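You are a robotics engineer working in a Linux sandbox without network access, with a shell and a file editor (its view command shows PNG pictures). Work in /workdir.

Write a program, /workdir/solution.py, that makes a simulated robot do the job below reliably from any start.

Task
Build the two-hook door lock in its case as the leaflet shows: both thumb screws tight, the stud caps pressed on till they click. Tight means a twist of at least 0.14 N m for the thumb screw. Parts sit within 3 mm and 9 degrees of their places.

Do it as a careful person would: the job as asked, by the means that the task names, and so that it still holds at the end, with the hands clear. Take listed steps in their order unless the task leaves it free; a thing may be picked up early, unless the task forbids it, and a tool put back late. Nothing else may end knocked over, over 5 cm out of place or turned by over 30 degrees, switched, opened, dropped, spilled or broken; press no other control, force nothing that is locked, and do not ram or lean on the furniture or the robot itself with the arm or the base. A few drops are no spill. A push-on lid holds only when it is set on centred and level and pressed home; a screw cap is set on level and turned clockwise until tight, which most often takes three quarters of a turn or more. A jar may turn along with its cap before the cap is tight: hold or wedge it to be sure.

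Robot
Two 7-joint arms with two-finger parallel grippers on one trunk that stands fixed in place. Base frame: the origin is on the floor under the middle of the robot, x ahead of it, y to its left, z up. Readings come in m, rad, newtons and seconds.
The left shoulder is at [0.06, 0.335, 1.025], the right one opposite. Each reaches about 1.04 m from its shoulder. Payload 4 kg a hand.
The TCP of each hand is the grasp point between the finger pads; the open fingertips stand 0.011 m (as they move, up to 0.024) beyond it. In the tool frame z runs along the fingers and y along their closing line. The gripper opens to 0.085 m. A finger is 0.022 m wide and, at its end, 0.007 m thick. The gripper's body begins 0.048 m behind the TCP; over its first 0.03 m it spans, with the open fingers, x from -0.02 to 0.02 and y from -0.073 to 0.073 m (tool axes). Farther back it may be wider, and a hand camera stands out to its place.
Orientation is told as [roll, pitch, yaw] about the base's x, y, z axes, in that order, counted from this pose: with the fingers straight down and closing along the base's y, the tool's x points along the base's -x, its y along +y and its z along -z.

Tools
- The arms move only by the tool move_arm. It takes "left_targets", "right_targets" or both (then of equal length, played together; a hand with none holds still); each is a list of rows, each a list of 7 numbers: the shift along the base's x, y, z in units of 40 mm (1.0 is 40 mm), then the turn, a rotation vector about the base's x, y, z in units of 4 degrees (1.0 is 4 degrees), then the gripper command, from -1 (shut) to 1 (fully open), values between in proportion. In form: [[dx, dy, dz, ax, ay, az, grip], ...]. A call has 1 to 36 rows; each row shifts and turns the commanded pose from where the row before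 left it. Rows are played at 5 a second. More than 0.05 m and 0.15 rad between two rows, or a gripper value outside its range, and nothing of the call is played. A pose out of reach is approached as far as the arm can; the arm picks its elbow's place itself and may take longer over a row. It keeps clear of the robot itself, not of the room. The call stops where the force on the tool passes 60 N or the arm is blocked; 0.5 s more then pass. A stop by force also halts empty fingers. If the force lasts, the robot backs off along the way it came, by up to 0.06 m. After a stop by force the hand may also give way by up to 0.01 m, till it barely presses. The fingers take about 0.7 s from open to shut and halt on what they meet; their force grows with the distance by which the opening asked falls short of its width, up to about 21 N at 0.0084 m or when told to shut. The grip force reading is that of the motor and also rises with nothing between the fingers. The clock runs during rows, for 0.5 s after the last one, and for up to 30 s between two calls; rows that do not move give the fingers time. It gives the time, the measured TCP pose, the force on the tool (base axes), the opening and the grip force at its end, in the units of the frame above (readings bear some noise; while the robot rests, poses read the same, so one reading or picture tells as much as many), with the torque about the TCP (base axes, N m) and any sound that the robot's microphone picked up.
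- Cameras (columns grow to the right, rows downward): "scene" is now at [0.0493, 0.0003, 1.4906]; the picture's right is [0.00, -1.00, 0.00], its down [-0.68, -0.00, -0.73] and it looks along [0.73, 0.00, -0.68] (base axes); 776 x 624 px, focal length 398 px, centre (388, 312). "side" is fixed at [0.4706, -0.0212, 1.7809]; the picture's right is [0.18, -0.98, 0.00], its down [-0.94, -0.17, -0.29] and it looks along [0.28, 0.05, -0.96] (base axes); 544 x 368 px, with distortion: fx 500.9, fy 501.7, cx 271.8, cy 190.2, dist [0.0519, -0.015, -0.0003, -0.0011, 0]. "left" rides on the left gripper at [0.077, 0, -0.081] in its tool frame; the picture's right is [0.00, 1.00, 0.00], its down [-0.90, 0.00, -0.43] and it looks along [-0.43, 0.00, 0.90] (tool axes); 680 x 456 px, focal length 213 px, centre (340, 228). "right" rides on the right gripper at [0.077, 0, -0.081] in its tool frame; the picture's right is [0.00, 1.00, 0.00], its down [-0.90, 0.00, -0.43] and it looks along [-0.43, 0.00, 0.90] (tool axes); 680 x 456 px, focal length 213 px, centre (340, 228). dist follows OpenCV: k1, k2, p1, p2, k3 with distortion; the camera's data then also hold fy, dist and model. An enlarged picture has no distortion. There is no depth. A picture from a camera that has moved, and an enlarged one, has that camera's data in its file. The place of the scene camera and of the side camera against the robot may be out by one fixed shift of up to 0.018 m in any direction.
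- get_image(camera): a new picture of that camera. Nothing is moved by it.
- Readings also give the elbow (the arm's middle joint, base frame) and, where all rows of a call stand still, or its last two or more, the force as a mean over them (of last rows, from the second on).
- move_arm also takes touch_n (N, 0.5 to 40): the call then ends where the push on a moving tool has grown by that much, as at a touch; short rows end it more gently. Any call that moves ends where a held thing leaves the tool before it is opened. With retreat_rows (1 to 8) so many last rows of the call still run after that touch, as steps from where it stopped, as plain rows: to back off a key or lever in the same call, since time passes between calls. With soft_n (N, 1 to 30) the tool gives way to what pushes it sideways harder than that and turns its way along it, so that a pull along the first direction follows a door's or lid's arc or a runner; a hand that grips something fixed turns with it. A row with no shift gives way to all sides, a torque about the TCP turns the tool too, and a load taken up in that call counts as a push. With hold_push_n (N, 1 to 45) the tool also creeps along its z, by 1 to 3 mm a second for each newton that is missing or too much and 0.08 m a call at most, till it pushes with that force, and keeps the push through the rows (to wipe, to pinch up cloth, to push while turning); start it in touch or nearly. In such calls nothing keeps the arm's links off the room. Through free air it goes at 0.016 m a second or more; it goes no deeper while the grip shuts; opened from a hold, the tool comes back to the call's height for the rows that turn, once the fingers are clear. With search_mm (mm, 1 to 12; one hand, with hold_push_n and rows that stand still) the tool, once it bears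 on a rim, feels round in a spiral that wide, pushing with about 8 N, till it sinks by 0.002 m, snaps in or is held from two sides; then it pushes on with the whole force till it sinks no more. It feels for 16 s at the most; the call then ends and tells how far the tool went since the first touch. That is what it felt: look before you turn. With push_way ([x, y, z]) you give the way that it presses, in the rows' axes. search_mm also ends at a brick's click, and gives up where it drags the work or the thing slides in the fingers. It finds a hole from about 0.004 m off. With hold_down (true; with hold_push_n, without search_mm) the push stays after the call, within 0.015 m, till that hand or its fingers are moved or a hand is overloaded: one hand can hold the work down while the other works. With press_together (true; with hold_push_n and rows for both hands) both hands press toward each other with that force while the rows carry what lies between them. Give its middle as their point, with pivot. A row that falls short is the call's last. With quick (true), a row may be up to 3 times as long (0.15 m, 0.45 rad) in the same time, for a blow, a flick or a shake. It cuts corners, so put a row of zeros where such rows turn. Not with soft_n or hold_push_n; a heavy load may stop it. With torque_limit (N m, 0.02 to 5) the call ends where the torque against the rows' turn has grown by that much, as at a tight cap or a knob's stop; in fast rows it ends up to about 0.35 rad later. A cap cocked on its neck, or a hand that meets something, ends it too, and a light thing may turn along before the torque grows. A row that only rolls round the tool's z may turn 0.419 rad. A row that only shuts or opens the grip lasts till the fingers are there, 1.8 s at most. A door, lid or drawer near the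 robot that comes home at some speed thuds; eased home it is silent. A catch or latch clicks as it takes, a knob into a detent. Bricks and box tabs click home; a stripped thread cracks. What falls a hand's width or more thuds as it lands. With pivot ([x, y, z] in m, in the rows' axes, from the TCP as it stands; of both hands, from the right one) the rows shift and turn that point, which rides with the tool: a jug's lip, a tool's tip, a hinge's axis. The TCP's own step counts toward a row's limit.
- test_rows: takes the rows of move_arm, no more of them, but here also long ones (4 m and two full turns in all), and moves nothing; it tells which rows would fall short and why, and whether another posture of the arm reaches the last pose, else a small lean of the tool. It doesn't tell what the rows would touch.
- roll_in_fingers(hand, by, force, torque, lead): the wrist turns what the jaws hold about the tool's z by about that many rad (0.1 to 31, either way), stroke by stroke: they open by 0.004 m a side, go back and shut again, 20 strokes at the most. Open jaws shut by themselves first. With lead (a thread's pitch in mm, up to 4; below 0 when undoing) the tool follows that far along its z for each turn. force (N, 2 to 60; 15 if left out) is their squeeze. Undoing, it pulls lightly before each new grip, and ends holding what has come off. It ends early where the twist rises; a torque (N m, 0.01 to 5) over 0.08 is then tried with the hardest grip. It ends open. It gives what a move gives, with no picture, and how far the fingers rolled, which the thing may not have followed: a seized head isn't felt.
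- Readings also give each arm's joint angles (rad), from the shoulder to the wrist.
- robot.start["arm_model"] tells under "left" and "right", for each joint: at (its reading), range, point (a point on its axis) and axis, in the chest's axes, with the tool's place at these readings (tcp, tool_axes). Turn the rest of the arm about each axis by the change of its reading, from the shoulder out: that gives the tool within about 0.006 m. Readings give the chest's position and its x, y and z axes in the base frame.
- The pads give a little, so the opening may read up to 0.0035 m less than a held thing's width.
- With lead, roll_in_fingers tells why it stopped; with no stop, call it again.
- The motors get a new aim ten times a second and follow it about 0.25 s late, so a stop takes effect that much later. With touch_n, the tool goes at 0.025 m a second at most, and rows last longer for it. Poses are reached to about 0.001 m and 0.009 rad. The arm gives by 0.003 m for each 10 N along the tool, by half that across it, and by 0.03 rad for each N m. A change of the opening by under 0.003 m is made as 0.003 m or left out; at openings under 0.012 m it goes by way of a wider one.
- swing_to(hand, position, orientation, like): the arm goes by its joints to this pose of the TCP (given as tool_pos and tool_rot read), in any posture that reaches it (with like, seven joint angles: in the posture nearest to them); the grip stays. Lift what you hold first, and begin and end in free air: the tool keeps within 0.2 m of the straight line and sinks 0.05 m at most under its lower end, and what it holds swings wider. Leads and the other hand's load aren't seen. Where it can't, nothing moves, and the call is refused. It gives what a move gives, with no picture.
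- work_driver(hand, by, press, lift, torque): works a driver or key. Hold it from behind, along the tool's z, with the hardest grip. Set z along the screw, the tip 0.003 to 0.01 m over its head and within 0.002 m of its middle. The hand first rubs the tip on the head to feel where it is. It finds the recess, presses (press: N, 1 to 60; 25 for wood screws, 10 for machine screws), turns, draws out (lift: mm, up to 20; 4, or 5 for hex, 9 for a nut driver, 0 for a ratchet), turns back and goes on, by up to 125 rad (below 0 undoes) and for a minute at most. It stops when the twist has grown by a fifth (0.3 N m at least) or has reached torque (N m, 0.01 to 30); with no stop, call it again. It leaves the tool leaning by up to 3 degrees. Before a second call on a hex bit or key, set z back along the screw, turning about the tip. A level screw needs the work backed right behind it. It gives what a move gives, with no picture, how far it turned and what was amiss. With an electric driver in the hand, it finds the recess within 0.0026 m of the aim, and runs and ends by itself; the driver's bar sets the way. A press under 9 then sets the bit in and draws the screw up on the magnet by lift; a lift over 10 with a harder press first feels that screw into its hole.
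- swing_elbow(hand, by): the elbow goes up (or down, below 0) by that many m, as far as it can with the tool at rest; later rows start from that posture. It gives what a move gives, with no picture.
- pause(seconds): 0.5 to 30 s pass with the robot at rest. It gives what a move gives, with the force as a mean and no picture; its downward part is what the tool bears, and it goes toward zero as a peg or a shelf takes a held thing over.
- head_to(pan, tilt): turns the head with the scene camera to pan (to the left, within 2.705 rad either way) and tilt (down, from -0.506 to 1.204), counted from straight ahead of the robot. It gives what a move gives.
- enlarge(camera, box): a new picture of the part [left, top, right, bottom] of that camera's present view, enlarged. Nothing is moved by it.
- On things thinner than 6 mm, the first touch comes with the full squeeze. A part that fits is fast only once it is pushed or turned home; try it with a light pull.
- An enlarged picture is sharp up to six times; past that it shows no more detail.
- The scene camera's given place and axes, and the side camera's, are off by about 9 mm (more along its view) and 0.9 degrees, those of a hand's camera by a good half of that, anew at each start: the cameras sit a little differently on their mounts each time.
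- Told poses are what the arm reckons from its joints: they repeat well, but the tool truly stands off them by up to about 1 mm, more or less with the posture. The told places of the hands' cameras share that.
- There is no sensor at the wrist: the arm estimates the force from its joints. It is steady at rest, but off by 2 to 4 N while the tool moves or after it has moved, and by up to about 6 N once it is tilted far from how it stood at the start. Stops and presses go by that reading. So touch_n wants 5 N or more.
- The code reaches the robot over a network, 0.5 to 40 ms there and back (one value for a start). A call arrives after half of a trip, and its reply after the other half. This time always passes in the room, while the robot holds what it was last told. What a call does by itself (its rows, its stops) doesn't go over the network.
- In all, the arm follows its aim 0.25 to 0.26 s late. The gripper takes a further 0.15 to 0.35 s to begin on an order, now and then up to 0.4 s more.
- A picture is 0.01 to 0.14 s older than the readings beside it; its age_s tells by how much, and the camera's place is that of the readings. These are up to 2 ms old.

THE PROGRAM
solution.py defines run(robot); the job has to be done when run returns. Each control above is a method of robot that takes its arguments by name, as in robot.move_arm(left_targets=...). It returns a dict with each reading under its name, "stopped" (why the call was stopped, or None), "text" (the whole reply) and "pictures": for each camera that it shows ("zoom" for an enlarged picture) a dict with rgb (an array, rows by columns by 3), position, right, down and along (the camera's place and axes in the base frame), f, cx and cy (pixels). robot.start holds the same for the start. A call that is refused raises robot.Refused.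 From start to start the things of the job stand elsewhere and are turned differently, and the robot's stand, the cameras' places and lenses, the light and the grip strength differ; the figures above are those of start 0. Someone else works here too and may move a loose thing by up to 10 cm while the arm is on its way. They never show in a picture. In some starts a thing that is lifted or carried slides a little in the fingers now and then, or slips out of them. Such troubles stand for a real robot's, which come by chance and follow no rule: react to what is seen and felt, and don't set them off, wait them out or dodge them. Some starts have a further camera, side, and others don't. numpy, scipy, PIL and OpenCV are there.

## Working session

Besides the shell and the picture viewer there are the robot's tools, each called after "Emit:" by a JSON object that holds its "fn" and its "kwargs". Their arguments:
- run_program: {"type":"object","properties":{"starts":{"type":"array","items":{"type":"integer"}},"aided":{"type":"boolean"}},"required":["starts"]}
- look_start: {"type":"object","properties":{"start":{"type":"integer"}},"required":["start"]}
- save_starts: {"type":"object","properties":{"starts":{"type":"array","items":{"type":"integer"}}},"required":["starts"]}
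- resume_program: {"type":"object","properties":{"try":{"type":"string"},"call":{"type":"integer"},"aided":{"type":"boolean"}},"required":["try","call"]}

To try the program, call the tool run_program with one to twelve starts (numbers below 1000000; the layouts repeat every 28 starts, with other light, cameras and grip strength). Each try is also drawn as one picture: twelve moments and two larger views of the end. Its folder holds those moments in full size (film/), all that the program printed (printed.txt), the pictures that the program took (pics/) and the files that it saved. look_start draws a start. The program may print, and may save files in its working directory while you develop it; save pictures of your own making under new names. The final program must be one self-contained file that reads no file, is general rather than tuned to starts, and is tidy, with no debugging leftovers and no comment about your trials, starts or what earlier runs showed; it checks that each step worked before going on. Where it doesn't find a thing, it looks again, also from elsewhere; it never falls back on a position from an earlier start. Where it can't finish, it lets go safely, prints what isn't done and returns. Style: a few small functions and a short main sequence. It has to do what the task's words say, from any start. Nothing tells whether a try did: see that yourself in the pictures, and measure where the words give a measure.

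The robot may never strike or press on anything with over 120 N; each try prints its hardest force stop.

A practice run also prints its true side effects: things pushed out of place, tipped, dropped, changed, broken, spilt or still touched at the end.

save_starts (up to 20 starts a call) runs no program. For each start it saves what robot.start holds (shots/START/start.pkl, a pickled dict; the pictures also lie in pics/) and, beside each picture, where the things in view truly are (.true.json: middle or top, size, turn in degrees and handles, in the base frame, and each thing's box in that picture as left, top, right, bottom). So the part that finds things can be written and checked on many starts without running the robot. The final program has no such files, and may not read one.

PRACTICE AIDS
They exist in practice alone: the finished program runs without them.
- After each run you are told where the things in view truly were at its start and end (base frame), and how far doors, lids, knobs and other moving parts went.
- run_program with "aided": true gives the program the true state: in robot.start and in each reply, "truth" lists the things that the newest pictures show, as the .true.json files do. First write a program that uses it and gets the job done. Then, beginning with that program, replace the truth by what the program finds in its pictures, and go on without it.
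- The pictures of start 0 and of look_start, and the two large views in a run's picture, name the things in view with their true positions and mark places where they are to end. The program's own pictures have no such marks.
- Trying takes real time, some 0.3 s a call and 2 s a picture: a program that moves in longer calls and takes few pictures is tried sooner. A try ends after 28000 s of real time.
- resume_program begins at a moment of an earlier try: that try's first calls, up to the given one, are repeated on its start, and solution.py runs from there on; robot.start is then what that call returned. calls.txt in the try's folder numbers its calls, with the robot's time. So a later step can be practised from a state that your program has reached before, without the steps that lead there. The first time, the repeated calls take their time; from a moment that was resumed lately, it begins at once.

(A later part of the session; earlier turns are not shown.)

```bash
cd /workdir && cat src/22_kinds.py src/25_gripper.py src/30_vision.py
```

```text
# ---------------------------------------------------------------- the kinds of parts, and the leaflet's steps

@dataclass(frozen=True)
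class Grip:
    """Two opposite faces of a part: their distance, the bearing of the line between them (None for a round part),
    and their extent along the pads and in height. The pads' middle may be set off by shift to either side."""
    width: float
    across: float
    span: tuple
    heights: tuple
    shift: float = 6.0
    centre: tuple = (0, 0)
    cost: float = 0.0


@dataclass(eq=False)
class Kind:
    """How many there are, their colour, the least turn that leaves one the same, how high over its seat one enters,
    its grips, its directions that may point down after a fall, and how far over its seat the fingers may have to stop."""
    name: str
    count: int
    tone: str
    period: int
    entry: float = 0.0
    grips: tuple = ()
    falls: tuple = ()
    drop: float = 0.0

    @cached_property
    def shape(self):
        return SHAPES[self.name]

    def grounded(self, rot):
        """Its pose, so turned, on the plane z = 0."""
        return pose((0, 0, -(self.shape.edges[:, 0] @ rot[2]).min()), rot=rot)

    @cached_property
    def rests(self):
        """The poses in which it can lie, the upright one first."""
        return [self.grounded(righting(-unit(np.array(down, float)))) for down in (-Z, *self.falls)]

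    def leans(self, rest):
        """The poses in which it may be let go to come down into a rest: tipped towards each rest that is less upright."""
        leans = [rest]
        for up in (rest[:3, :3] @ other[2, :3] for other in self.rests if other[2, 2] < rest[2, 2] - 0.01):
            tipped = [self.grounded(turn(by * unit(np.cross(up, Z))) @ rest[:3, :3]) for by in range(90)]
            rise = np.diff([apply(T, self.shape.centroid)[2] for T in tipped])
            balance = 5 + np.argmax(rise[5:] < 0)
            leans += [tipped[balance - 17]] if balance > 22 else []
        return leans

    def settled(self, T):
        """Where it comes to lie when it is let go at T, on the table."""
        up = max((T[:3, :3] @ rest[2, :3] for rest in self.rests), key=lambda up: up[2])
        pivot = min(apply(T, self.shape.edges[:, 0]), key=lambda point: point[2])
        return pose(pivot, rot=righting(up)) @ pose(-pivot) @ T

    def yaws(self, rest, step):
        """The yaws that give it different looks in a rest."""
        return np.arange(0, self.period if abs(rest[2, 2]) > 0.999 else 360, step)


ROUND = 30
CRANK_PIN = Grip(5, None, (-1, 1), (9, 15), 7, (0, 17), 7)
KINDS = {kind.name: kind for kind in (
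    Kind("case", 1, "grey", 360, 0, (Grip(62, 90, (-19, 19), (0, 3)),)),
    Kind("plunger", 1, "brass", 360, 3,
         (Grip(12, 0, (-17, 17), (0, 11), 7, (0, 2)), Grip(42, 90, (-2, 2), (0, 11), cost=2)), (X,)),
    Kind("detent", 1, "red", 180, 3, (Grip(16, 0, (-9, 9), (0, 13)), Grip(18, 90, (-8, 8), (0, 13))), (X, Y, Z)),
    Kind("guide", 2, "pale", 180, 18, (Grip(18, 0, (-4, 4), (0, 15), 9), Grip(8, 90, (-9, 9), (0, 15))), (X, Y)),
    Kind("hub", 1, "brass", 360, 6,
         (Grip(23.8, 0, (-2, 2), (0, 9)), Grip(34.8, 90, (-1, 1), (0, 9), 5, (0, 5.6), 1), CRANK_PIN),
         ((0, -0.28, 0.96),), 1.5),
    Kind("hook", 2, "grey", 360, 16.5,
         (Grip(22, 0, (-2, 2), (0, 9)), Grip(70, 93, (-2, 2), (0, 9), 5, (2, -12), 4), CRANK_PIN),
         ((0, -0.13, 0.99),), 2.5),
    Kind("bar", 1, "brass", 180, 8, (Grip(13, 90, (-40, 40), (0, 6), 8),)),
    Kind("faceplate", 1, "grey", 360, 26,
         (Grip(4, 90, (-22, 22), (0, 18), 7, (0, -18)), *(Grip(20, 0, (-10, 10), (0, 12), 8, (92 * s, -2), 15) for s in BOTH)),
         (-Y,)),
    Kind("cover", 1, "grey", 360, 8,
         (Grip(58, 90, (-40, 40), (0, 3), 8), *(Grip(6, None, (-1, 1), (3, 25), 0, (62 * s, 16), 8) for s in BOTH)),
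         drop=2.0),
    Kind("screw", 2, "brass", ROUND, 8, (Grip(19.8, None, (-1, 1), (12, 21)),), (X, Z, (0.84, 0, -0.54))),
    Kind("backplate", 1, "pale", 360, 25, (Grip(48, 90, (-40, 40), (0, 9), 12),)),
    Kind("spindle", 1, "black", 90, 30, (Grip(8, 0, (-4, 4), (22, 41), 8), Grip(8, 90, (-4, 4), (22, 41), 8)), (X,)),
    Kind("lever", 1, "black", 360, 13, (Grip(19, 90, (-1, 1), (0, 15)), Grip(40.5, 0, (-1, 1), (0, 15), 5, (10.75, 0), 2)),
         ((0.16, -0.99, 0), (0.16, 0.99, 0), Z)),
    Kind("cylinder", 1, "brass", 180, 9, (Grip(17, None, (-1, 1), (2, 21)),), (X, Z)),
    Kind("handle", 1, "pale", 180, 16,
         (Grip(14, 90, (-29, 29), (30, 41), 10), *(Grip(12.3, 0, (-6, 6), (9, 25), 12, (40.5 * s, 0), 9) for s in BOTH)),
         ((0, 1, 0.06),)),
    Kind("cap", 2, "black", ROUND, 8, (Grip(14, None, (-1, 1), (0, 10)),), (X, Z)),
    Kind("rack", 1, "brass", 180), Kind("stand", 1, "brass", 180))}

# The parts in the leaflet's order, before and after the screws are tightened, each with its seat in the case's frame.
INSIDE = [("plunger", -29, -20, 3), ("detent", 29, -10.5, 3), ("guide", -32, 24, 3), ("guide", 32, 24, 3),
          ("hub", 0, -5, 3), ("hook", -58, -5, 3), ("hook", 58, -5, 3), ("bar", 0, 12, 12), ("faceplate", 0, -11, 3),
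          ("cover", 0, 2, 21), ("screw", -96, 17, 16.2), ("screw", 96, 17, 16.2)]
OUTSIDE = [("backplate", 0, 5, 24), ("spindle", 0, -5, 3), ("lever", 0, -5, 33), ("cylinder", -32, -3, 24),
           ("handle", 0, 18, 33), ("cap", -62, 18, 41), ("cap", 62, 18, 41)]
LEAFLET = INSIDE + OUTSIDE
TIGHT_SCREW_HEIGHT = 12.0
# What a part goes onto or into, where that is not the case.
MATES = {"screw": "cover", "backplate": "cover", "spindle": "hub", "lever": "spindle", "cylinder": "backplate",
         "handle": "cover", "cap": "cover"}


@dataclass(eq=False)
class Thing:
    """A part where it is in the base frame, its seat once it is in the lock, and whether it may have had a fall."""
    kind: Kind
    pose: np.ndarray
    seat: np.ndarray = None
    fallen: bool = False

    @property
    def body(self):
        return self.kind.shape, self.pose

    @property
    def middle(self):
        return apply(self.pose, self.kind.shape.middle)

    @property
    def corners(self):
        return apply(self.pose, self.kind.shape.corners)

    @property
    def skin(self):
        return apply(self.pose, self.kind.shape.skin)

    @property
    def upright(self):
        return self.pose[2, 2] > 0.98
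# ---------------------------------------------------------------- the gripper, in its tool frame

FULLY_OPEN = 85.2
PAD_WIDTH, PAD_LENGTH, PAD_THICKNESS = 22.0, 37.5, 7.3


def fingertip(opening):
    """How far the fingertips stand beyond the TCP."""
    return np.sqrt(57.49 ** 2 - (opening / 2 - 5.7) ** 2) - 33.08


def gripper_boxes(narrow, wide=None):
    """(low, high) corners of boxes round the hand while its opening goes from narrow to wide."""
    inner, outer, tip = narrow / 2, (narrow if wide is None else wide) / 2, fingertip(narrow)
    finger = np.array([[(-11, inner, tip - PAD_LENGTH), (11, outer + PAD_THICKNESS, tip)],
                       [(-11, inner, tip - 45), (11, outer + 13.3, tip - 6)],
                       [(-20, inner, -85), (20, outer + 32, tip - 37)]])
    body = [[(-22, -73, -85), (22, 73, -48)], [(-45, -60, -330), (45, 60, -78)], [(52, -24, -115), (104, 24, -52)],
            [(-62, -24, -155), (-35, 24, -95)], [(0, -48, -215), (100, 48, -150)]]
    return np.concatenate([finger, np.sort(finger * (1, -1, 1), axis=1), body])


def open_fingers_shape():
    """The open pads and the palm, on which a hand's camera is gauged."""
    tip = fingertip(FULLY_OPEN)
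    pad = mirrored([(11, tip - PAD_LENGTH)] + [(6.28, tip - 4.72) + 4.72 * heading(a) for a in (0, 22.5, 45, 67.5, 90)])
    palm = mirrored([(15.16, -55), (15.16, -49.27), (7.79, -49.27), (0, -51.34)])[:, ::-1]
    layers = [sorted((inner * s, outer * s)) for s in BOTH for inner, outer in ((42.76, 44.33), (44.33, 49.4))]
    return Shape(*(Solid(pad, *layer, along="y") for layer in layers), Solid(palm, 8.47, 11.47, along="x"))


OPEN_FINGERS = open_fingers_shape()
KNUCKLES = np.array([[(-15, 47, -50), (15, 62, -29)], [(-15, -62, -50), (15, -47, -29)], [(-15, 36, -60), (15, 62, -38)],
                     [(-15, -62, -60), (15, -36, -38)], [(-20, -25, -75), (12.5, 25, -54.5)]])
# ---------------------------------------------------------------- fitting shapes to pictures

def greenness(rgb, least=0.06, surely=0.13):
    """From 0 to 1: how much a colour is that of the table."""
    red, green, blue = np.moveaxis(rgb, -1, 0)
    return np.clip(((green - np.maximum(red, blue)) / (green + 15) - least) / (surely - least), 0, 1)


def tint_of(rgb):
    """The gains that take a camera's colour cast out of a picture with the table in it."""
    small = cv2.resize(rgb.astype(np.float32), None, fx=0.2, fy=0.2, interpolation=cv2.INTER_AREA).reshape(-1, 3)
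    green = greenness(small, 0.0, 1.0)
    table = np.median(small[green >= 0.7 * np.percentile(green, 95)], 0)
    return np.float32((0.81, 1, 0.81) * table[[1, 1, 1]] / table)


def balanced(rgb, tint):
    """A picture with its cast taken out and its exposure evened out on the table's green."""
    rgb = rgb * tint
    table = rgb[::4, ::4, 1][greenness(rgb[::4, ::4]) > 0.5]
    return rgb * np.float32(170 / np.median(table)) if len(table) > 500 else rgb


class View:
    """A picture with its camera's pose, and the boxes of the hand (in the tool's frame) that stand in it."""

    def __init__(self, rgb, f, centre, camera, tool, boxes):
        self.rgb, self.f, self.centre = rgb, f, np.array(centre, float)
        self.camera, self.eye, self.tool, self.boxes = camera, camera[:3, 3], tool, boxes
        self.size = np.array(rgb.shape[1::-1])
        self.smooth = cv2.GaussianBlur(rgb, (0, 0), 0.8)

    def project(self, points):
        local = (points - self.eye) @ self.camera[:3, :3]
        return self.f * local[..., :2] / np.maximum(local[..., 2:], 1.0) + self.centre

    def cast(self, pixels, height):
        """Where the rays through pixels meet the level plane at a height."""
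        pixels = (np.asarray(pixels, float) - self.centre) / self.f
        rays = np.concatenate([pixels, np.ones_like(pixels[..., :1])], -1) @ self.camera[:3, :3].T
        return self.eye + rays * (height - self.eye[2]) / np.minimum(rays[..., 2:], -0.05)

    def pixel_slopes(self, points):
        """How each point's pixel moves with the point: N x 2 x 3."""
        axes = self.camera[:3, :3].T
        local = (points - self.eye) @ axes.T
        return self.f / local[:, 2, None, None] * (axes[:2] - (local[:, :2] / local[:, 2:])[..., None] * axes[2])

    def scale(self, point):
        """Pixels per mm at a point."""
        return self.f / max(1.0, (point - self.eye) @ self.camera[:3, 2])

    def colours(self, pixels):
        flat = pixels.reshape(len(pixels), -1, 2).astype(np.float32)
        values = cv2.remap(self.smooth, flat, None, cv2.INTER_LINEAR, borderMode=cv2.BORDER_REPLICATE)
        return values.reshape(pixels.shape[:-1] + (3,))

    def shows(self, points, others=()):
        """Which points are in the picture and behind neither the hand nor the other (shape, pose) pairs."""
        pixels = self.project(points)
        shown = np.all((pixels > 3) & (pixels < self.size - 4), 1)
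        back = inv(self.tool)
        near = apply(back, points)[:, None]
        enter, leave = box_crossing(self.boxes[:, 0], self.boxes[:, 1], near, unit(apply(back, self.eye) - near))
        shown &= ~np.any(leave > enter, 1)
        for shape, T in others:
            back = inv(T)
            shown[shown] = ~shape.hides(apply(back, points[shown]), apply(back, self.eye))
        return shown

    def silhouette(self, shape, T, margin=0, zoom=1.0):
        """The shape's mask in a window round it, and that window's top left pixel."""
        pixels = zoom * self.project(apply(T, shape.corners))
        corner = np.floor(pixels.min(0)).astype(int) - margin
        mask = np.zeros(np.minimum(np.ceil(pixels.max(0)).astype(int) + margin + 1 - corner, 3000)[::-1], np.uint8)
        shape.draw(mask, T, lambda points: zoom * self.project(points) - corner)
        return mask, corner


@dataclass
class Contour:
    """Points on the edges of a body that a view shows, their outward normals there, and which lie on its outline."""
    view: View
    points: np.ndarray
    normals: np.ndarray
    outline: np.ndarray
    spacing: float

    @property
    def weights(self):
        return np.where(self.outline, 1.0, 0.5)

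    def pose_slopes(self, T):
        """How far each point moves along its normal, in pixels, with a nudge of T."""
        slopes = np.einsum("ni,nij->nj", self.normals, self.view.pixel_slopes(self.points))
        return np.c_[slopes, np.radians(np.cross(self.points - T[:3, 3], slopes))]

    def bareness(self):
        """The share of the outline just inside of which the picture shows the table."""
        inset = max(3.0, 0.8 * self.view.scale(self.points[0]))
        colours = self.view.colours((self.view.project(self.points) - inset * self.normals)[:, None])[:, 0]
        return np.sum(self.outline & (greenness(colours) > 0.9) & (colours[:, 1] > 110)) / max(1, self.outline.sum())

    def edges(self, reach):
        """The picture's edges along each normal: their offsets in pixels, and strengths from 0 to 1."""
        along = np.arange(-reach - 4, reach + 5)
        across = self.normals[:, None, ::-1] * (1, -1) * np.array([-1.5, 0, 1.5])[:, None]
        line = self.view.project(self.points)[:, None] + along[:, None] * self.normals[:, None]
        profile = self.view.colours(line[:, :, None] + across[:, None]).mean(2)
        slope = norm(profile[:, 4:-2] - profile[:, 2:-4], axis=2) / 2
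        left, mid, right = slope[:, :-2], slope[:, 1:-1], slope[:, 2:]
        peak = (mid > left) & (mid >= right)
        where = along[4:-4] + peak * (left - right) / np.minimum(2 * (left - 2 * mid + right), -1e-6)
        strength = peak * mid ** 2 / (mid ** 2 + 4.0 ** 2) * (mid / (ndimage.maximum_filter1d(mid, 7, axis=1) + 1e-6)) ** 2
        green = greenness(profile)
        before, after = green[:, 1:-7], green[:, 7:-1]
        return where, strength * np.where(self.outline[:, None], 1 - 0.7 * before, 1 - 0.7 * np.minimum(before, after))


def contour(shape, T, view, others=(), spacing=3.0, most=500):
    """What a view shows of a shape's outline and sharp edges."""
    start, end, one, other = shape.edges.transpose(1, 0, 2)
    sight = apply(inv(T), view.eye) - start
    facing = (np.sum(one * sight, 1) > 0).astype(int) + (np.sum(other * sight, 1) > 0)
    seen = np.flatnonzero((facing == 1) | (facing == 2) & shape.sharp)
    a, b = apply(T, start[seen]), apply(T, end[seen])
    run = view.project(b) - view.project(a)
    length = np.minimum(norm(run, axis=1), 3000) / facing[seen] + 1e-9
    ends = np.cumsum(length)
    spacing = max(spacing, ends[-1] / (3 * most))
    marks = np.arange(0, ends[-1], spacing)
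    k = np.searchsorted(ends, marks)
    points = b[k] - ((ends[k] - marks) / length[k])[:, None] * (b - a)[k]
    keep = np.flatnonzero(view.shows(points, [(shape, T)] + list(others)))
    spacing *= max(1, len(keep) / most)
    keep = keep[np.linspace(0, len(keep) - 1, min(most, len(keep))).astype(int)]
    points, k = points[keep], k[keep]
    normals = unit(run[k])[:, ::-1] * (1, -1)
    outward = np.einsum("nij,nj->ni", view.pixel_slopes(points), (one + other)[seen[k]] @ T[:3, :3].T)
    normals *= np.where(np.sum(normals * outward, 1) < 0, -1, 1)[:, None]
    return Contour(view, points, normals, facing[seen[k]] == 1, spacing)


@dataclass
class Fit:
    """A pose, the share of the shape's edges that the pictures bear out there, and those edges' length in pixels."""
    pose: np.ndarray
    support: float
    length: float = 0.0

    @property
    def evidence(self):
        return (self.support - 0.35) * self.length


def best_fit(fits):
    return max(fits, key=lambda found: found.support)


DRAWS = np.random.default_rng(0).normal(size=(2500, 6)) * np.linspace(0, 1.6, 2500)[:, None] ** 0.5


def best_draw(contours, T, spread, z, extent):
    """Of many poses within an extent of z, the one whose edges meet most of the pictures', and how closely they lie."""
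    draws, score, gaps = extent * DRAWS, 0, []
    for c in contours:
        moves = c.pose_slopes(T) @ spread @ draws.T
        reach = int(np.clip(np.percentile(np.abs(moves[:, -200:]), 98), 4, 90))
        gaps.append(max(1.0, reach / 12))
        strength = c.edges(reach)[1]
        bell = -(np.arange(-round(2 * gaps[-1]), round(2 * gaps[-1]) + 1) / gaps[-1]) ** 2 / 6
        ridge = np.pad(ndimage.grey_dilation(strength, structure=bell[None]).clip(0), ((0, 0), (1, 1)))
        cells = np.clip(np.round(moves).astype(int) + reach + 1, 0, 2 * reach + 2)
        score = score + c.weights @ np.take_along_axis(ridge, cells, 1)
    score = score / sum(c.weights.sum() for c in contours) - 0.004 * np.sum((z + draws) ** 2, 1)
    return z + draws[np.argmax(score)], max(gaps)


def pulled(contours, T, spread, z, blur):
    """One least-squares step of z towards the edges within about blur pixels, and the share of edges so found."""
    A, b, found = np.eye(6), -z, 0
    for c in contours:
        where, strength = c.edges(int(3 * blur) + 1)
        near = strength * np.exp(-where ** 2 / (2 * blur ** 2))
        total = near.sum(1)
        slopes = c.pose_slopes(T) @ spread
        weighted = slopes.T * c.weights * total / (total + 0.15) / (3 * blur) ** 2
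        A, b = A + weighted @ slopes, b + weighted @ (np.sum(near * where, 1) / (total + 1e-9))
        found += c.weights @ near.max(1)
    return z + np.linalg.solve(A, b), found / sum(c.weights.sum() for c in contours)


def fit(shape, guess, spread, views, others=()):
    """The pose, some likely nudges (the columns of spread) from the guess, that lays a shape on the views' edges."""
    z, support, blur = np.zeros(6), 0.0, 1.0
    finest = max(1.0, 0.15 * views[0].scale(apply(guess, shape.middle)))
    for extent in (1.0, 0.35, 0, 0, 0, 0, 0):
        T = nudge(guess, spread @ z)
        contours = [c for c in (contour(shape, T, view, others) for view in views) if len(c.points) > 11]
        if not contours:
            return Fit(guess, 0.0)
        if extent:
            z, blur = best_draw(contours, T, spread, z, extent)
            blur *= 2
        else:
            z, support = pulled(contours, T, spread, z, max(blur, finest))
            blur *= 0.6
    support *= min(1.0, 1.2 - 2 * np.mean([c.bareness() for c in contours]))
    return Fit(nudge(guess, spread @ z), support, sum(c.spacing * c.weights.sum() for c in contours))
```

```bash
cd /workdir && cat src/35_survey.py src/40_hand.py
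```

```text
# ---------------------------------------------------------------- finding the things on the table

TABLE = 740.0
RACKED = ("bar", "cover")


def tones(rgb):
    """For each tone of part, how well each pixel's colour suits it."""
    red, green, blue = np.moveaxis(rgb, -1, 0)
    warm, ruddy = (red - blue) / (red + blue + 30) > 0.19, (red - green) / (red + green + 30) > 0.21
    glare, dark = rgb.min(-1) > 150, rgb.max(-1) < 110
    suits = {"brass": warm & ~ruddy | glare, "red": ruddy, "black": dark & ~warm, "grey": ~warm, "pale": ~warm & ~dark}
    return {tone: np.where(fits, 1, 0.4).astype(np.float32) for tone, fits in suits.items()}


def grown(mask, by):
    return cv2.dilate(mask.astype(np.uint8), cv2.getStructuringElement(cv2.MORPH_ELLIPSE, (2 * by + 1,) * 2)) > 0


def window(image, corner, size):
    """A part of an image, with zeros where it reaches beyond."""
    shift = np.float32([[1, 0, -corner[0]], [0, 1, -corner[1]]])
    return cv2.warpAffine(image, shift, (int(size[0]), int(size[1])), flags=cv2.INTER_NEAREST)


def stencil(mask, rim):
    """Weights that give the contrast between a mask and the rim round it."""
    ring = grown(mask, rim) & (mask == 0)
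    return (0.5 * mask / max(1, mask.sum()) - 0.5 * ring / max(1, ring.sum())).astype(np.float32)


class Scan:
    """A view of the table, split into its green, the stuff on it that is yet to be named, and the rest."""

    def __init__(self, view):
        self.view, self.tones = view, tones(view.smooth)
        self.scale = view.scale(view.cast(view.centre, TABLE))
        self.green = greenness(view.smooth) > 0.5
        hand = np.zeros(self.green.shape, np.uint8)
        for box in view.boxes:
            corners = view.project(apply(view.tool, list(itertools.product(*box.T))))
            cv2.fillConvexPoly(hand, cv2.convexHull(corners.astype(np.int32)), 1)
        wide = 2 * int(55 * self.scale) + 1
        rest = np.pad(~self.green, wide, constant_values=True).astype(np.uint8)
        beyond = cv2.morphologyEx(rest, cv2.MORPH_OPEN, np.ones((wide, wide), np.uint8))[wide:-wide, wide:-wide]
        self.stuff = ~self.green & ~grown(hand | beyond, 3)

    def shown(self, shape, T):
        """The share of a body that is in view."""
        return self.view.shows(apply(T, shape.skin[::len(shape.skin) // 40 + 1])).mean()

    def account_for(self, thing):
        mask, corner = self.view.silhouette(*thing.body, margin=8)
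        self.stuff &= window(grown(mask, int(2 * self.scale)).astype(np.uint8), -corner, self.view.size) == 0

    def blobs(self):
        """The patches of stuff as (area in square mm, box, centre), largest first."""
        solid = cv2.morphologyEx(self.stuff.astype(np.uint8), cv2.MORPH_OPEN, np.ones((3, 3), np.uint8))
        _, _, stats, centres = cv2.connectedComponentsWithStats(grown(solid, 2).astype(np.uint8))
        blobs = [(s[4] / self.view.scale(self.view.cast(c, TABLE)) ** 2, s[:4], c) for s, c in zip(stats[1:], centres[1:])]
        return sorted((b for b in blobs if b[0] > 110), key=lambda b: -b[0])

    def evidence(self, kind, corner, size):
        """In a window: 1 for stuff of the kind's colour, down to -1 for the table."""
        stuff, green = (window(mask.astype(np.uint8), corner, size) for mask in (self.stuff, self.green))
        return stuff * (2 * window(self.tones[kind.tone], corner, size) - 1) - green

    def contrast(self, kind, T):
        mask, corner = self.view.silhouette(kind.shape, T, margin=8)
        evidence, weights = self.evidence(kind, corner, mask.shape[::-1]), stencil(mask, int(2 * self.scale) + 1)
        return np.sum(evidence * weights) / (0.3 + 0.7 * np.abs(weights)[evidence != 0].sum())

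    def match(self, kind, rest, box, centre):
        """The contrast and pose at which a kind, resting in one way, best covers a blob."""
        shape, view = kind.shape, self.view
        middle = apply(rest, shape.middle)
        spot = view.cast(centre, TABLE + middle[2])
        radius = shape.radius * view.scale(spot)
        zoom = min(1.0, (14 + shape.radius / 6) / radius)
        pad = int(max(radius, 2 * radius - box[2:].max())) + 12
        corner = box[:2] - pad
        evidence = self.evidence(kind, corner, box[2:] + 2 * pad)
        evidence = cv2.resize(evidence, None, fx=zoom, fy=zoom, interpolation=cv2.INTER_AREA)
        best = (-1, None)
        for yaw in kind.yaws(rest, 5 if shape.radius > 60 else 15):
            T = pose(spot, yaw) @ pose(-middle) @ rest
            mask, at = view.silhouette(shape, T, margin=3, zoom=zoom)
            if np.all(np.less_equal(mask.shape, evidence.shape)):
                _, score, _, found = cv2.minMaxLoc(cv2.matchTemplate(evidence, stencil(mask, 2), cv2.TM_CCORR))
                if score > best[0]:
                    moved = view.cast(centre + corner + (found - at + 0.5) / zoom - 0.5, spot[2])
                    best = (score, pose(moved - spot) @ T)
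        return best


def likeness(kind, guess, scans, others):
    """How well the scans that show it bear out a kind near a guessed pose, and the pose that the best of them gives."""
    shape, results = kind.shape, []
    racked, middle = kind.name in RACKED, apply(guess, shape.middle)
    spread = freedom(guess, (2.5, 2.5, 3 * racked), (3 * racked, 3 * racked, 2.5 if shape.radius > 60 else 7), pose(middle))
    for scan in scans:
        shown = scan.shown(shape, guess)
        if shown > 0.5:
            found = fit(shape, guess, spread, [scan.view], others)
            results.append((shown ** 4, (found.support + scan.contrast(kind, found.pose)) / 2, found.pose))
    if not results:
        return Fit(guess, 0.0)
    weights, scores, poses = zip(*results)
    return Fit(poses[np.argmax(np.multiply(weights, scores))], np.average(scores, weights=weights))


def variants(kind, T, view):
    """The poses that look much like T in a view: turned end for end, and lower down for what may be off its rack."""
    middle = apply(T, kind.shape.middle)
    places = [view.cast(view.project(middle), middle[2] - drop) for drop in ((0, 8) if kind.name in RACKED else (0,))]
    return [pose(place, yaw) @ pose(-middle) @ T for place in places for yaw in (0, 180) if yaw in kind.yaws(T, 180)]


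def name_blob(blob, scan, scans, options, others, crowd):
    """Fits of the (kind, rest) options that a blob may be, or be a part of where it is up to crowd times their size."""
    area, box, centre = blob
    spot, matches, fits = scan.view.cast(centre, TABLE), [], {}
    for kind, rest in options:
        rest = pose((0, 0, 9 if kind.name in RACKED else 0)) @ rest
        size = grown(scan.view.silhouette(kind.shape, pose(spot) @ rest, 2)[0], 2).sum() / scan.view.scale(spot) ** 2
        low, high = (0.45 / crowd, 12) if kind.shape.radius > 60 else (0.45, 1.7 * crowd)
        if low < area / size < high:
            matches.append((*scan.match(kind, rest, box, centre), kind))
    least = max([0.3] + [score - 0.2 for score, _, _ in matches])
    for score, T, kind in matches:
        for guess in variants(kind, T, scan.view) if score > least else ():
            fits[kind] = best_fit([likeness(kind, guess, scans, others), fits.get(kind, Fit(guess, 0.0))])
    return fits


def find_things(scans, wanted, known):
    """The things that the scans show besides the known ones; wanted lists the kind of each that there should be.

    Where some are known already, the others may have had a fall."""
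    sightings, things = [], list(known)

    def note(fits):
        kind = max(fits, key=lambda kind: fits[kind].support)
        sightings.append(fits)
        things.append(Thing(kind, fits[kind].pose))
        account_for(things[-1])

    def account_for(thing, spindle=KINDS["spindle"]):
        if thing.kind.name == "stand" and spindle in wanted:
            found = best_fit(likeness(spindle, thing.pose @ pose((x, 0, 4)), scans, [thing.body]) for x in STAND_HOLES)
            if found.support > 0.4:
                note({spindle: found})
        for scan in scans:
            scan.account_for(thing)

    for thing in known:
        account_for(thing)
    for least, crowd in ((0.66, 1), (0.58, 1), (0.5, 4), (0.4, 4)):
        sure = [thing.kind for thing in things[len(known):]]
        options = [(kind, rest) for kind in dict.fromkeys(wanted) if sure.count(kind) < wanted.count(kind)
                   for rest in kind.rests[:None if known else 1]]
        for scan in scans:
            for blob in scan.blobs():
                x, y, width, height = blob[1]
                if scan.stuff[y:y + height, x:x + width].sum() > 0.4 * blob[0] * scan.scale ** 2:
                    fits = name_blob(blob, scan, scans, options, [t.body for t in things if t.kind.name in RACKED], crowd)
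                    if fits and best_fit(fits.values()).support > least:
                        note(fits)
    scores = np.array([[fits[kind].support if kind in fits else 0 for kind in wanted] for fits in sightings])
    pairs = zip(*linear_sum_assignment(scores.reshape(len(sightings), len(wanted)), maximize=True))
    return [Thing(wanted[k], sightings[i][wanted[k]].pose, fallen=bool(known)) for i, k in pairs if scores[i, k] > 0.35]


def still_there(thing, scans, things):
    """Whether the scans show a thing where it was, or can't tell."""
    others = [other.body for other in things if other is not thing and other.kind.name in RACKED + ("stand",)]
    found = likeness(thing.kind, thing.pose, scans, others)
    in_place = found.support > 0.55 and norm(apply(found.pose, thing.kind.shape.middle) - thing.middle) < 5
    return in_place or all(scan.shown(*thing.body) < 0.7 for scan in scans)


class Table:
    """A map of the table's top, and points on its backdrop: the leaflet that leans there and the wall beyond."""
    CELL, CORNER, SIZE = 4.0, np.array([380.0, -760.0]), (170, 380)

    def __init__(self, scans, things):
        cells = np.stack(np.indices(self.SIZE), -1).reshape(-1, 2) * self.CELL + self.CORNER
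        points = np.c_[cells, np.full(len(cells), TABLE)]
        top = self.covered([thing.skin for thing in things])
        for scan in scans:
            pixels = scan.view.project(points).reshape(*self.SIZE, 2).astype(np.float32)
            top |= cv2.remap(scan.green.astype(np.uint8), pixels, None, cv2.INTER_NEAREST) > 0
        patches = ndimage.label(ndimage.binary_opening(ndimage.binary_closing(top, iterations=2), iterations=3))[0]
        self.top = ndimage.binary_fill_holes(patches == np.bincount(patches[patches > 0]).argmax())
        columns = np.flatnonzero(self.top.any(0))[6:-6:2]
        edge = np.c_[self.SIZE[0] - self.top[::-1, columns].argmax(0), columns] * self.CELL + self.CORNER
        edge[edge[:, 0] > edge[:, 0].max() - 25, 0] += 30
        self.backdrop = np.concatenate([np.c_[edge + (0.2 * z + depth, 0), np.full(len(edge), TABLE + z)]
                                        for z in range(0, 300, 12) for depth in (0, 35, 70)])

    def half_width(self, sign):
        """How far out the table reaches on one side of the robot."""
        return np.max(sign * (np.flatnonzero(self.top.any(0)) * self.CELL + self.CORNER[1]))

    def cells(self, points):
        index = np.clip(np.round((points[..., :2] - self.CORNER) / self.CELL).astype(int), 0, np.array(self.SIZE) - 1)
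        return index[..., 0], index[..., 1]

    def covered(self, clouds):
        grid = np.zeros(self.SIZE, bool)
        for points in clouds:
            grid[self.cells(points)] = True
        return grid

    def room(self, clouds, points, edge=True):
        """How far each of the points is from the clouds of points and, unless told not, from the table's edge."""
        free = (self.top | (not edge)) & ~self.covered(clouds)
        return self.CELL * ndimage.distance_transform_edt(free)[self.cells(points)]
# ---------------------------------------------------------------- the hands

DOWN = np.diag([-1.0, 1.0, -1.0])
STILL = np.zeros(6)
PICTURE = np.array([680, 456])
ROW_UNITS = np.array([40, 40, 40, 4, 4, 4])
UPPER_ARM, FOREARM, WRIST, REACH = 421.0, 314.4, 309.5, 727.0
HOVER, APPROACH, RELEASE = 55.0, 7.0, 4.0
OWN_HALF_WIDTH = 425.0


class Trouble(Exception):
    """A step that did not work out."""


def tool_pose(x, y, z, yaw, pitch=0.0, roll=0.0):
    """The tool at a place, tipped from straight down about its own level axes and then yawed."""
    return pose((x, y, z), rot=turn((0, 0, yaw)) @ turn((roll, pitch, 0)) @ DOWN)


def raised(T, by):
    return pose((0, 0, by)) @ T


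def tip_height(tool, opening):
    """How high over the table the pads' lowest corner is."""
    x, y, z, height = tool[2]
    return height + z * fingertip(opening) - abs(x) * PAD_WIDTH / 2 - abs(y) * (opening / 2 + PAD_THICKNESS) - TABLE


class Hand:
    """One arm with its gripper and camera. Its wrist and elbow keep within a bound on their side, clear of the room."""

    def __init__(self, robot, side, sign):
        self.robot, self.side, self.sign = robot, side, sign
        self.shoulder = 1000 * np.array(robot.start["chest position"]) + (60, 335 * sign, 0)
        self.home, self.bound = tool_pose(500, OWN_HALF_WIDTH * sign, 1000, 180), OWN_HALF_WIDTH
        self.asked, self.level, self.load, self.heard = FULLY_OPEN, 0.0, None, ""
        self.read(robot.start)

    def read(self, reply):
        rot = Rotation.from_euler("xyz", reply[self.side + "_tool_rot"]).as_matrix() @ DOWN
        self.tool = raised(pose(1000 * np.array(reply[self.side + "_tool_pos"]), rot=rot), self.level)
        self.opening, self.joints = 1000 * reply[self.side + "_opening"], np.degrees(reply[self.side + "_joint angles"])
        self.elbow = 1000 * np.array(reply[self.side + "_elbow"])
        self.heard += str(reply.get("heard", ""))

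    def call(self, control, **arguments):
        """Calls one of the robot's controls and takes in this hand's readings."""
        try:
            reply = getattr(self.robot, control)(**arguments)
        except self.robot.Refused as refusal:
            raise Trouble(f"{control} was refused: {refusal}") from refusal
        self.read(reply)
        if "left the tool" in (reply["stopped"] or ""):
            load, self.load, reply["stopped"] = self.load, None, None
            if load:
                raise Trouble(f"the {load.thing.kind.name} slipped out of the fingers")
        return reply

    def relevel(self, by):
        """Corrects the heights that the arm tells."""
        self.level, self.tool = self.level + by, raised(self.tool, by)

    def stance(self, T):
        """The arguments of tool_pose for T, with the yaw in the span that this wrist can turn through."""
        lean = unit(T[:2, 2]) * arccos(-T[2, 2])
        tipping = np.array([lean[1], -lean[0], 0])
        yaw, outward = bearing(-(turn(-tipping) @ T[:3, 0])), bearing(T[:3, 3] - self.shoulder)
        roll, pitch, _ = turn((0, 0, -yaw)) @ tipping
        return np.r_[T[:3, 3], outward + self.sign * (self.sign * (yaw - outward) % 360), pitch, roll]

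    def wrist_turn(self, T):
        return self.stance(T)[3] - bearing(T[:3, 3] - self.shoulder)

    def swing(self, place, wrist_turn):
        """Goes by its joints to a place, upright, where rows would drag the elbow out.

        With a load only the wrist turns; without, the elbow also comes back on top."""
        outward = bearing(place - self.shoulder)
        joints = np.array([-self.sign * outward, 45, 0, 70, 0, 65, 180 - self.sign * wrist_turn])
        if self.load:
            joints = np.r_[self.joints[:6], self.joints[6] - self.sign * (wrist_turn - self.wrist_turn(self.tool))]
        reply = self.call("swing_to", hand=self.side, position=((place - (0, 0, self.level)) / 1000).tolist(),
                          orientation=[0, 0, float(np.radians(outward + wrist_turn))],
                          like=np.radians(joints.clip(-174, 174)).tolist())
        self.tuck_elbow()
        if reply["stopped"]:
            raise Trouble(f"the {self.side} arm was stopped")

    def tuck_elbow(self):
        """Brings an elbow that sticks out to the side back on top."""
        aside = np.cross(unit((apply(self.tool, (0, 0, -WRIST)) - self.shoulder) * (1, 1, 0)), self.elbow - self.shoulder)[2]
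        if self.sign * aside > 25 and self.sign * self.elbow[1] > self.bound - 50:
            self.call("swing_elbow", hand=self.side, by=0.3)

    def strain(self, tools):
        """A cost for working at each of many poses, which is infinite where the arm can't."""
        along = tools[..., :3, 2]
        wrist = tools[..., :3, 3] - WRIST * along - self.shoulder
        span, outward = norm(wrist[..., :2], axis=-1), unit(wrist * (1, 1, 0))
        stretch = np.maximum(norm(wrist, axis=-1), np.hypot(span, wrist[..., 2] + HOVER))
        elbow = arccos((FOREARM ** 2 + stretch ** 2 - UPPER_ARM ** 2) / (2 * FOREARM * stretch))
        slope = (np.arctan2(wrist[..., 2] + HOVER, span) - np.radians(elbow))[..., None]
        forearm, under = np.cos(slope) * outward + np.sin(slope) * Z, np.sin(slope) * outward - np.cos(slope) * Z
        bend = np.sum(forearm * along, -1)
        twist = arccos(-np.sum(unit(forearm - bend[..., None] * along) * tools[..., :3, 0], -1))
        out = self.sign * (wrist[..., 1] + self.shoulder[1])
        across, tilt = -np.minimum(out, self.sign * tools[..., 1, 3]), arccos(-along[..., 2])
        cost = (np.maximum(stretch - 705, 0) / 12 + np.maximum(35 - twist, 0) / 8 + tilt / 20 + (tilt / 42) ** 2 +
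                np.maximum(across - 100, 0) / 60 + np.maximum(out + 60 - self.bound, 0) / 40)
        possible = ((stretch < REACH) & (span > 330) & (bend > -0.36) & (bend < 0.97) & (np.sum(under * along, -1) > -0.1) &
                    (twist > 20) & (across < 240) & (out < self.bound) & (tilt < 62))
        return np.where(possible, cost, np.inf)

    def within_reach(self, T):
        wrist = apply(T, (0, 0, -WRIST)) - self.shoulder
        beyond = norm(wrist[:2]) - np.sqrt((REACH + 2) ** 2 - wrist[2] ** 2)
        return pose((*(-max(beyond, 0) * unit(wrist[:2])), 0)) @ T

    def steps(self, *goals, stride=38.0):
        """Short nudges that take the tool by way of the goals."""
        steps, here, start = [], self.tool, self.stance(self.tool)
        for end in map(self.stance, goals):
            count = int(np.ceil(max(norm((end - start)[:3]) / stride, norm((end - start)[3:]) / 7.5) - 0.01))
            for stance in np.linspace(start, end, count + 1)[1:]:
                there = self.within_reach(tool_pose(*stance))
                pieces = int(norm(offset(there, here)[:3]) / 48) + 1
                steps += [offset(there, here) / pieces] * pieces
                here, start = there, end
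        return steps

    def play(self, steps, **options):
        """Plays nudges of the tool as rows, and tells whether they were stopped."""
        rows = [[*map(float, step / ROW_UNITS), 2 * self.asked / FULLY_OPEN - 1] for step in steps]
        return any(self.call("move_arm", **{self.side + "_targets": rows[k:k + 36]}, **options)["stopped"]
                   for k in range(0, len(rows), 36))

    def move(self, *goals, stride=38.0):
        """Goes through free air by way of the goals and comes to rest. Turns drag the elbow out, so it is watched."""
        for route in (goals, goals[-1:], goals[-1:]):
            steps = np.array(self.steps(*route, stride=stride) + [STILL] * 2)
            turned = np.cumsum(norm(steps[:, 3:], axis=1))
            for stretch in np.split(steps, np.flatnonzero(np.diff(turned // 16)) + 1):
                stopped = self.play(stretch)
                if stopped or turned[-1] > 4:
                    self.tuck_elbow()
                if stopped:
                    raise Trouble(f"the {self.side} arm was stopped")
            if np.all(np.abs(offset(self.tool, self.within_reach(goals[-1]))) < 4):
                return
        raise Trouble(f"the {self.side} hand did not get to where it was sent")

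    def feel(self, down, stride=2.0):
        """Goes slowly down by up to some way, and tells whether something was touched."""
        count = int(abs(down) / stride) + 1
        return self.play([np.r_[-Z * down / count, 0, 0, 0]] * count, touch_n=6.0)

    def press(self, force):
        self.play([STILL] * 5, hold_push_n=force, push_way=[0, 0, -1])

    def trim(self, goal, within):
        """Settles on a goal nearby. The arm ignores very short steps, so it makes those as a step out and one back."""
        least = np.array([2, 2, 2, 1.3, 1.3, 1.3])
        for _ in range(5):
            miss = offset(goal, self.tool)
            wrong = np.abs(miss) > within
            if not wrong.any():
                return
            change = wrong * (miss - 0.4 * np.clip(miss, -0.7, 0.7))
            out = np.where(np.abs(change) < least, -np.sign(change) * least, 0)
            if self.play([out, change - out, STILL, STILL]):
                raise Trouble(f"the {self.side} hand was stopped")

    def open_to(self, opening):
        self.asked = float(np.clip(opening, 0, FULLY_OPEN))
        self.play([STILL] * 3)

    def let_go(self):
        """Opens a grip a little and lifts off the work."""
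        self.load = None
        if not self.asked:
            self.open_to(self.opening + RELEASE + 0.5)
        clear = self.tool @ pose((0, 0, -20))
        self.move(clear, raised(clear, 25), stride=12)

    def picture(self, box=None):
        if box is None:
            return self.robot.get_image(camera=self.side)["pictures"][self.side]
        return self.robot.enlarge(camera=self.side, box=[int(v) for v in box])["pictures"]["zoom"]

    def gauge_camera(self):
        """Finds how the camera sits on the hand from where it shows the open fingers."""
        self.move(tool_pose(650, 300 * self.sign, 920, 270 * self.sign))
        whole = self.picture()
        self.f, self.tint = whole["f"], tint_of(whole["rgb"])
        close = [self.picture(box) for box in ((140, 240, 310, 354), (370, 240, 540, 354), (255, 342, 425, 456))]
        told = pose(1000 * np.array(whole["position"]), rot=np.array([whole["right"], whole["down"], whole["along"]]).T)
        self.mount, here = inv(self.tool) @ told, np.eye(4)
        for pictures, shift in (([whole], 5.0), ([whole] + close, 1.5), (close, 1.0)):
            views = [View(p["rgb"].astype(np.float32), p["f"], (p["cx"] - 0.5, p["cy"] - 0.5), self.mount, here, KNUCKLES)
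                     for p in pictures]
            found = fit(OPEN_FINGERS, here, freedom(here, [shift] * 3, [0.7] * 3), views)
            self.mount = inv(found.pose) @ self.mount
        if found.support < 0.35:
            raise Trouble(f"the {self.side} camera does not show its fingers")

    def view(self, boxes):
        """A view put together from rows of enlarged pictures."""
        pictures = [[self.picture(box) for box in row] for row in boxes]
        rgb = np.vstack([np.hstack([balanced(p["rgb"], self.tint) for p in row]) for row in pictures])
        first = pictures[0][0]
        return View(rgb, first["f"], (first["cx"] - 0.5, first["cy"] - 0.5), self.tool @ self.mount, self.tool,
                    gripper_boxes(self.opening)[:7])

    def overlook(self):
        return self.view([[(u, v, u + 255, v + 171) for u in (85, 340)] for v in (0, 171)])

    def look(self, points, margin=8.0):
        """An enlarged view of the points, with a margin round them."""
        local = apply(inv(self.tool @ self.mount), points)
        depth = np.maximum(local[:, 2:], 20)
        pixels, rim = self.f * local[:, :2] / depth + PICTURE / 2, self.f * margin / depth
        low, high = np.clip([(pixels - rim).min(0), (pixels + rim).max(0)], 0, PICTURE)
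        size = PICTURE * np.clip(((high - low) / PICTURE).max(), 0.2, 1)
        corner = np.clip((low + high - size) / 2, 0, PICTURE - size)
        return self.view([[np.round(np.r_[corner, corner + size])]])
```

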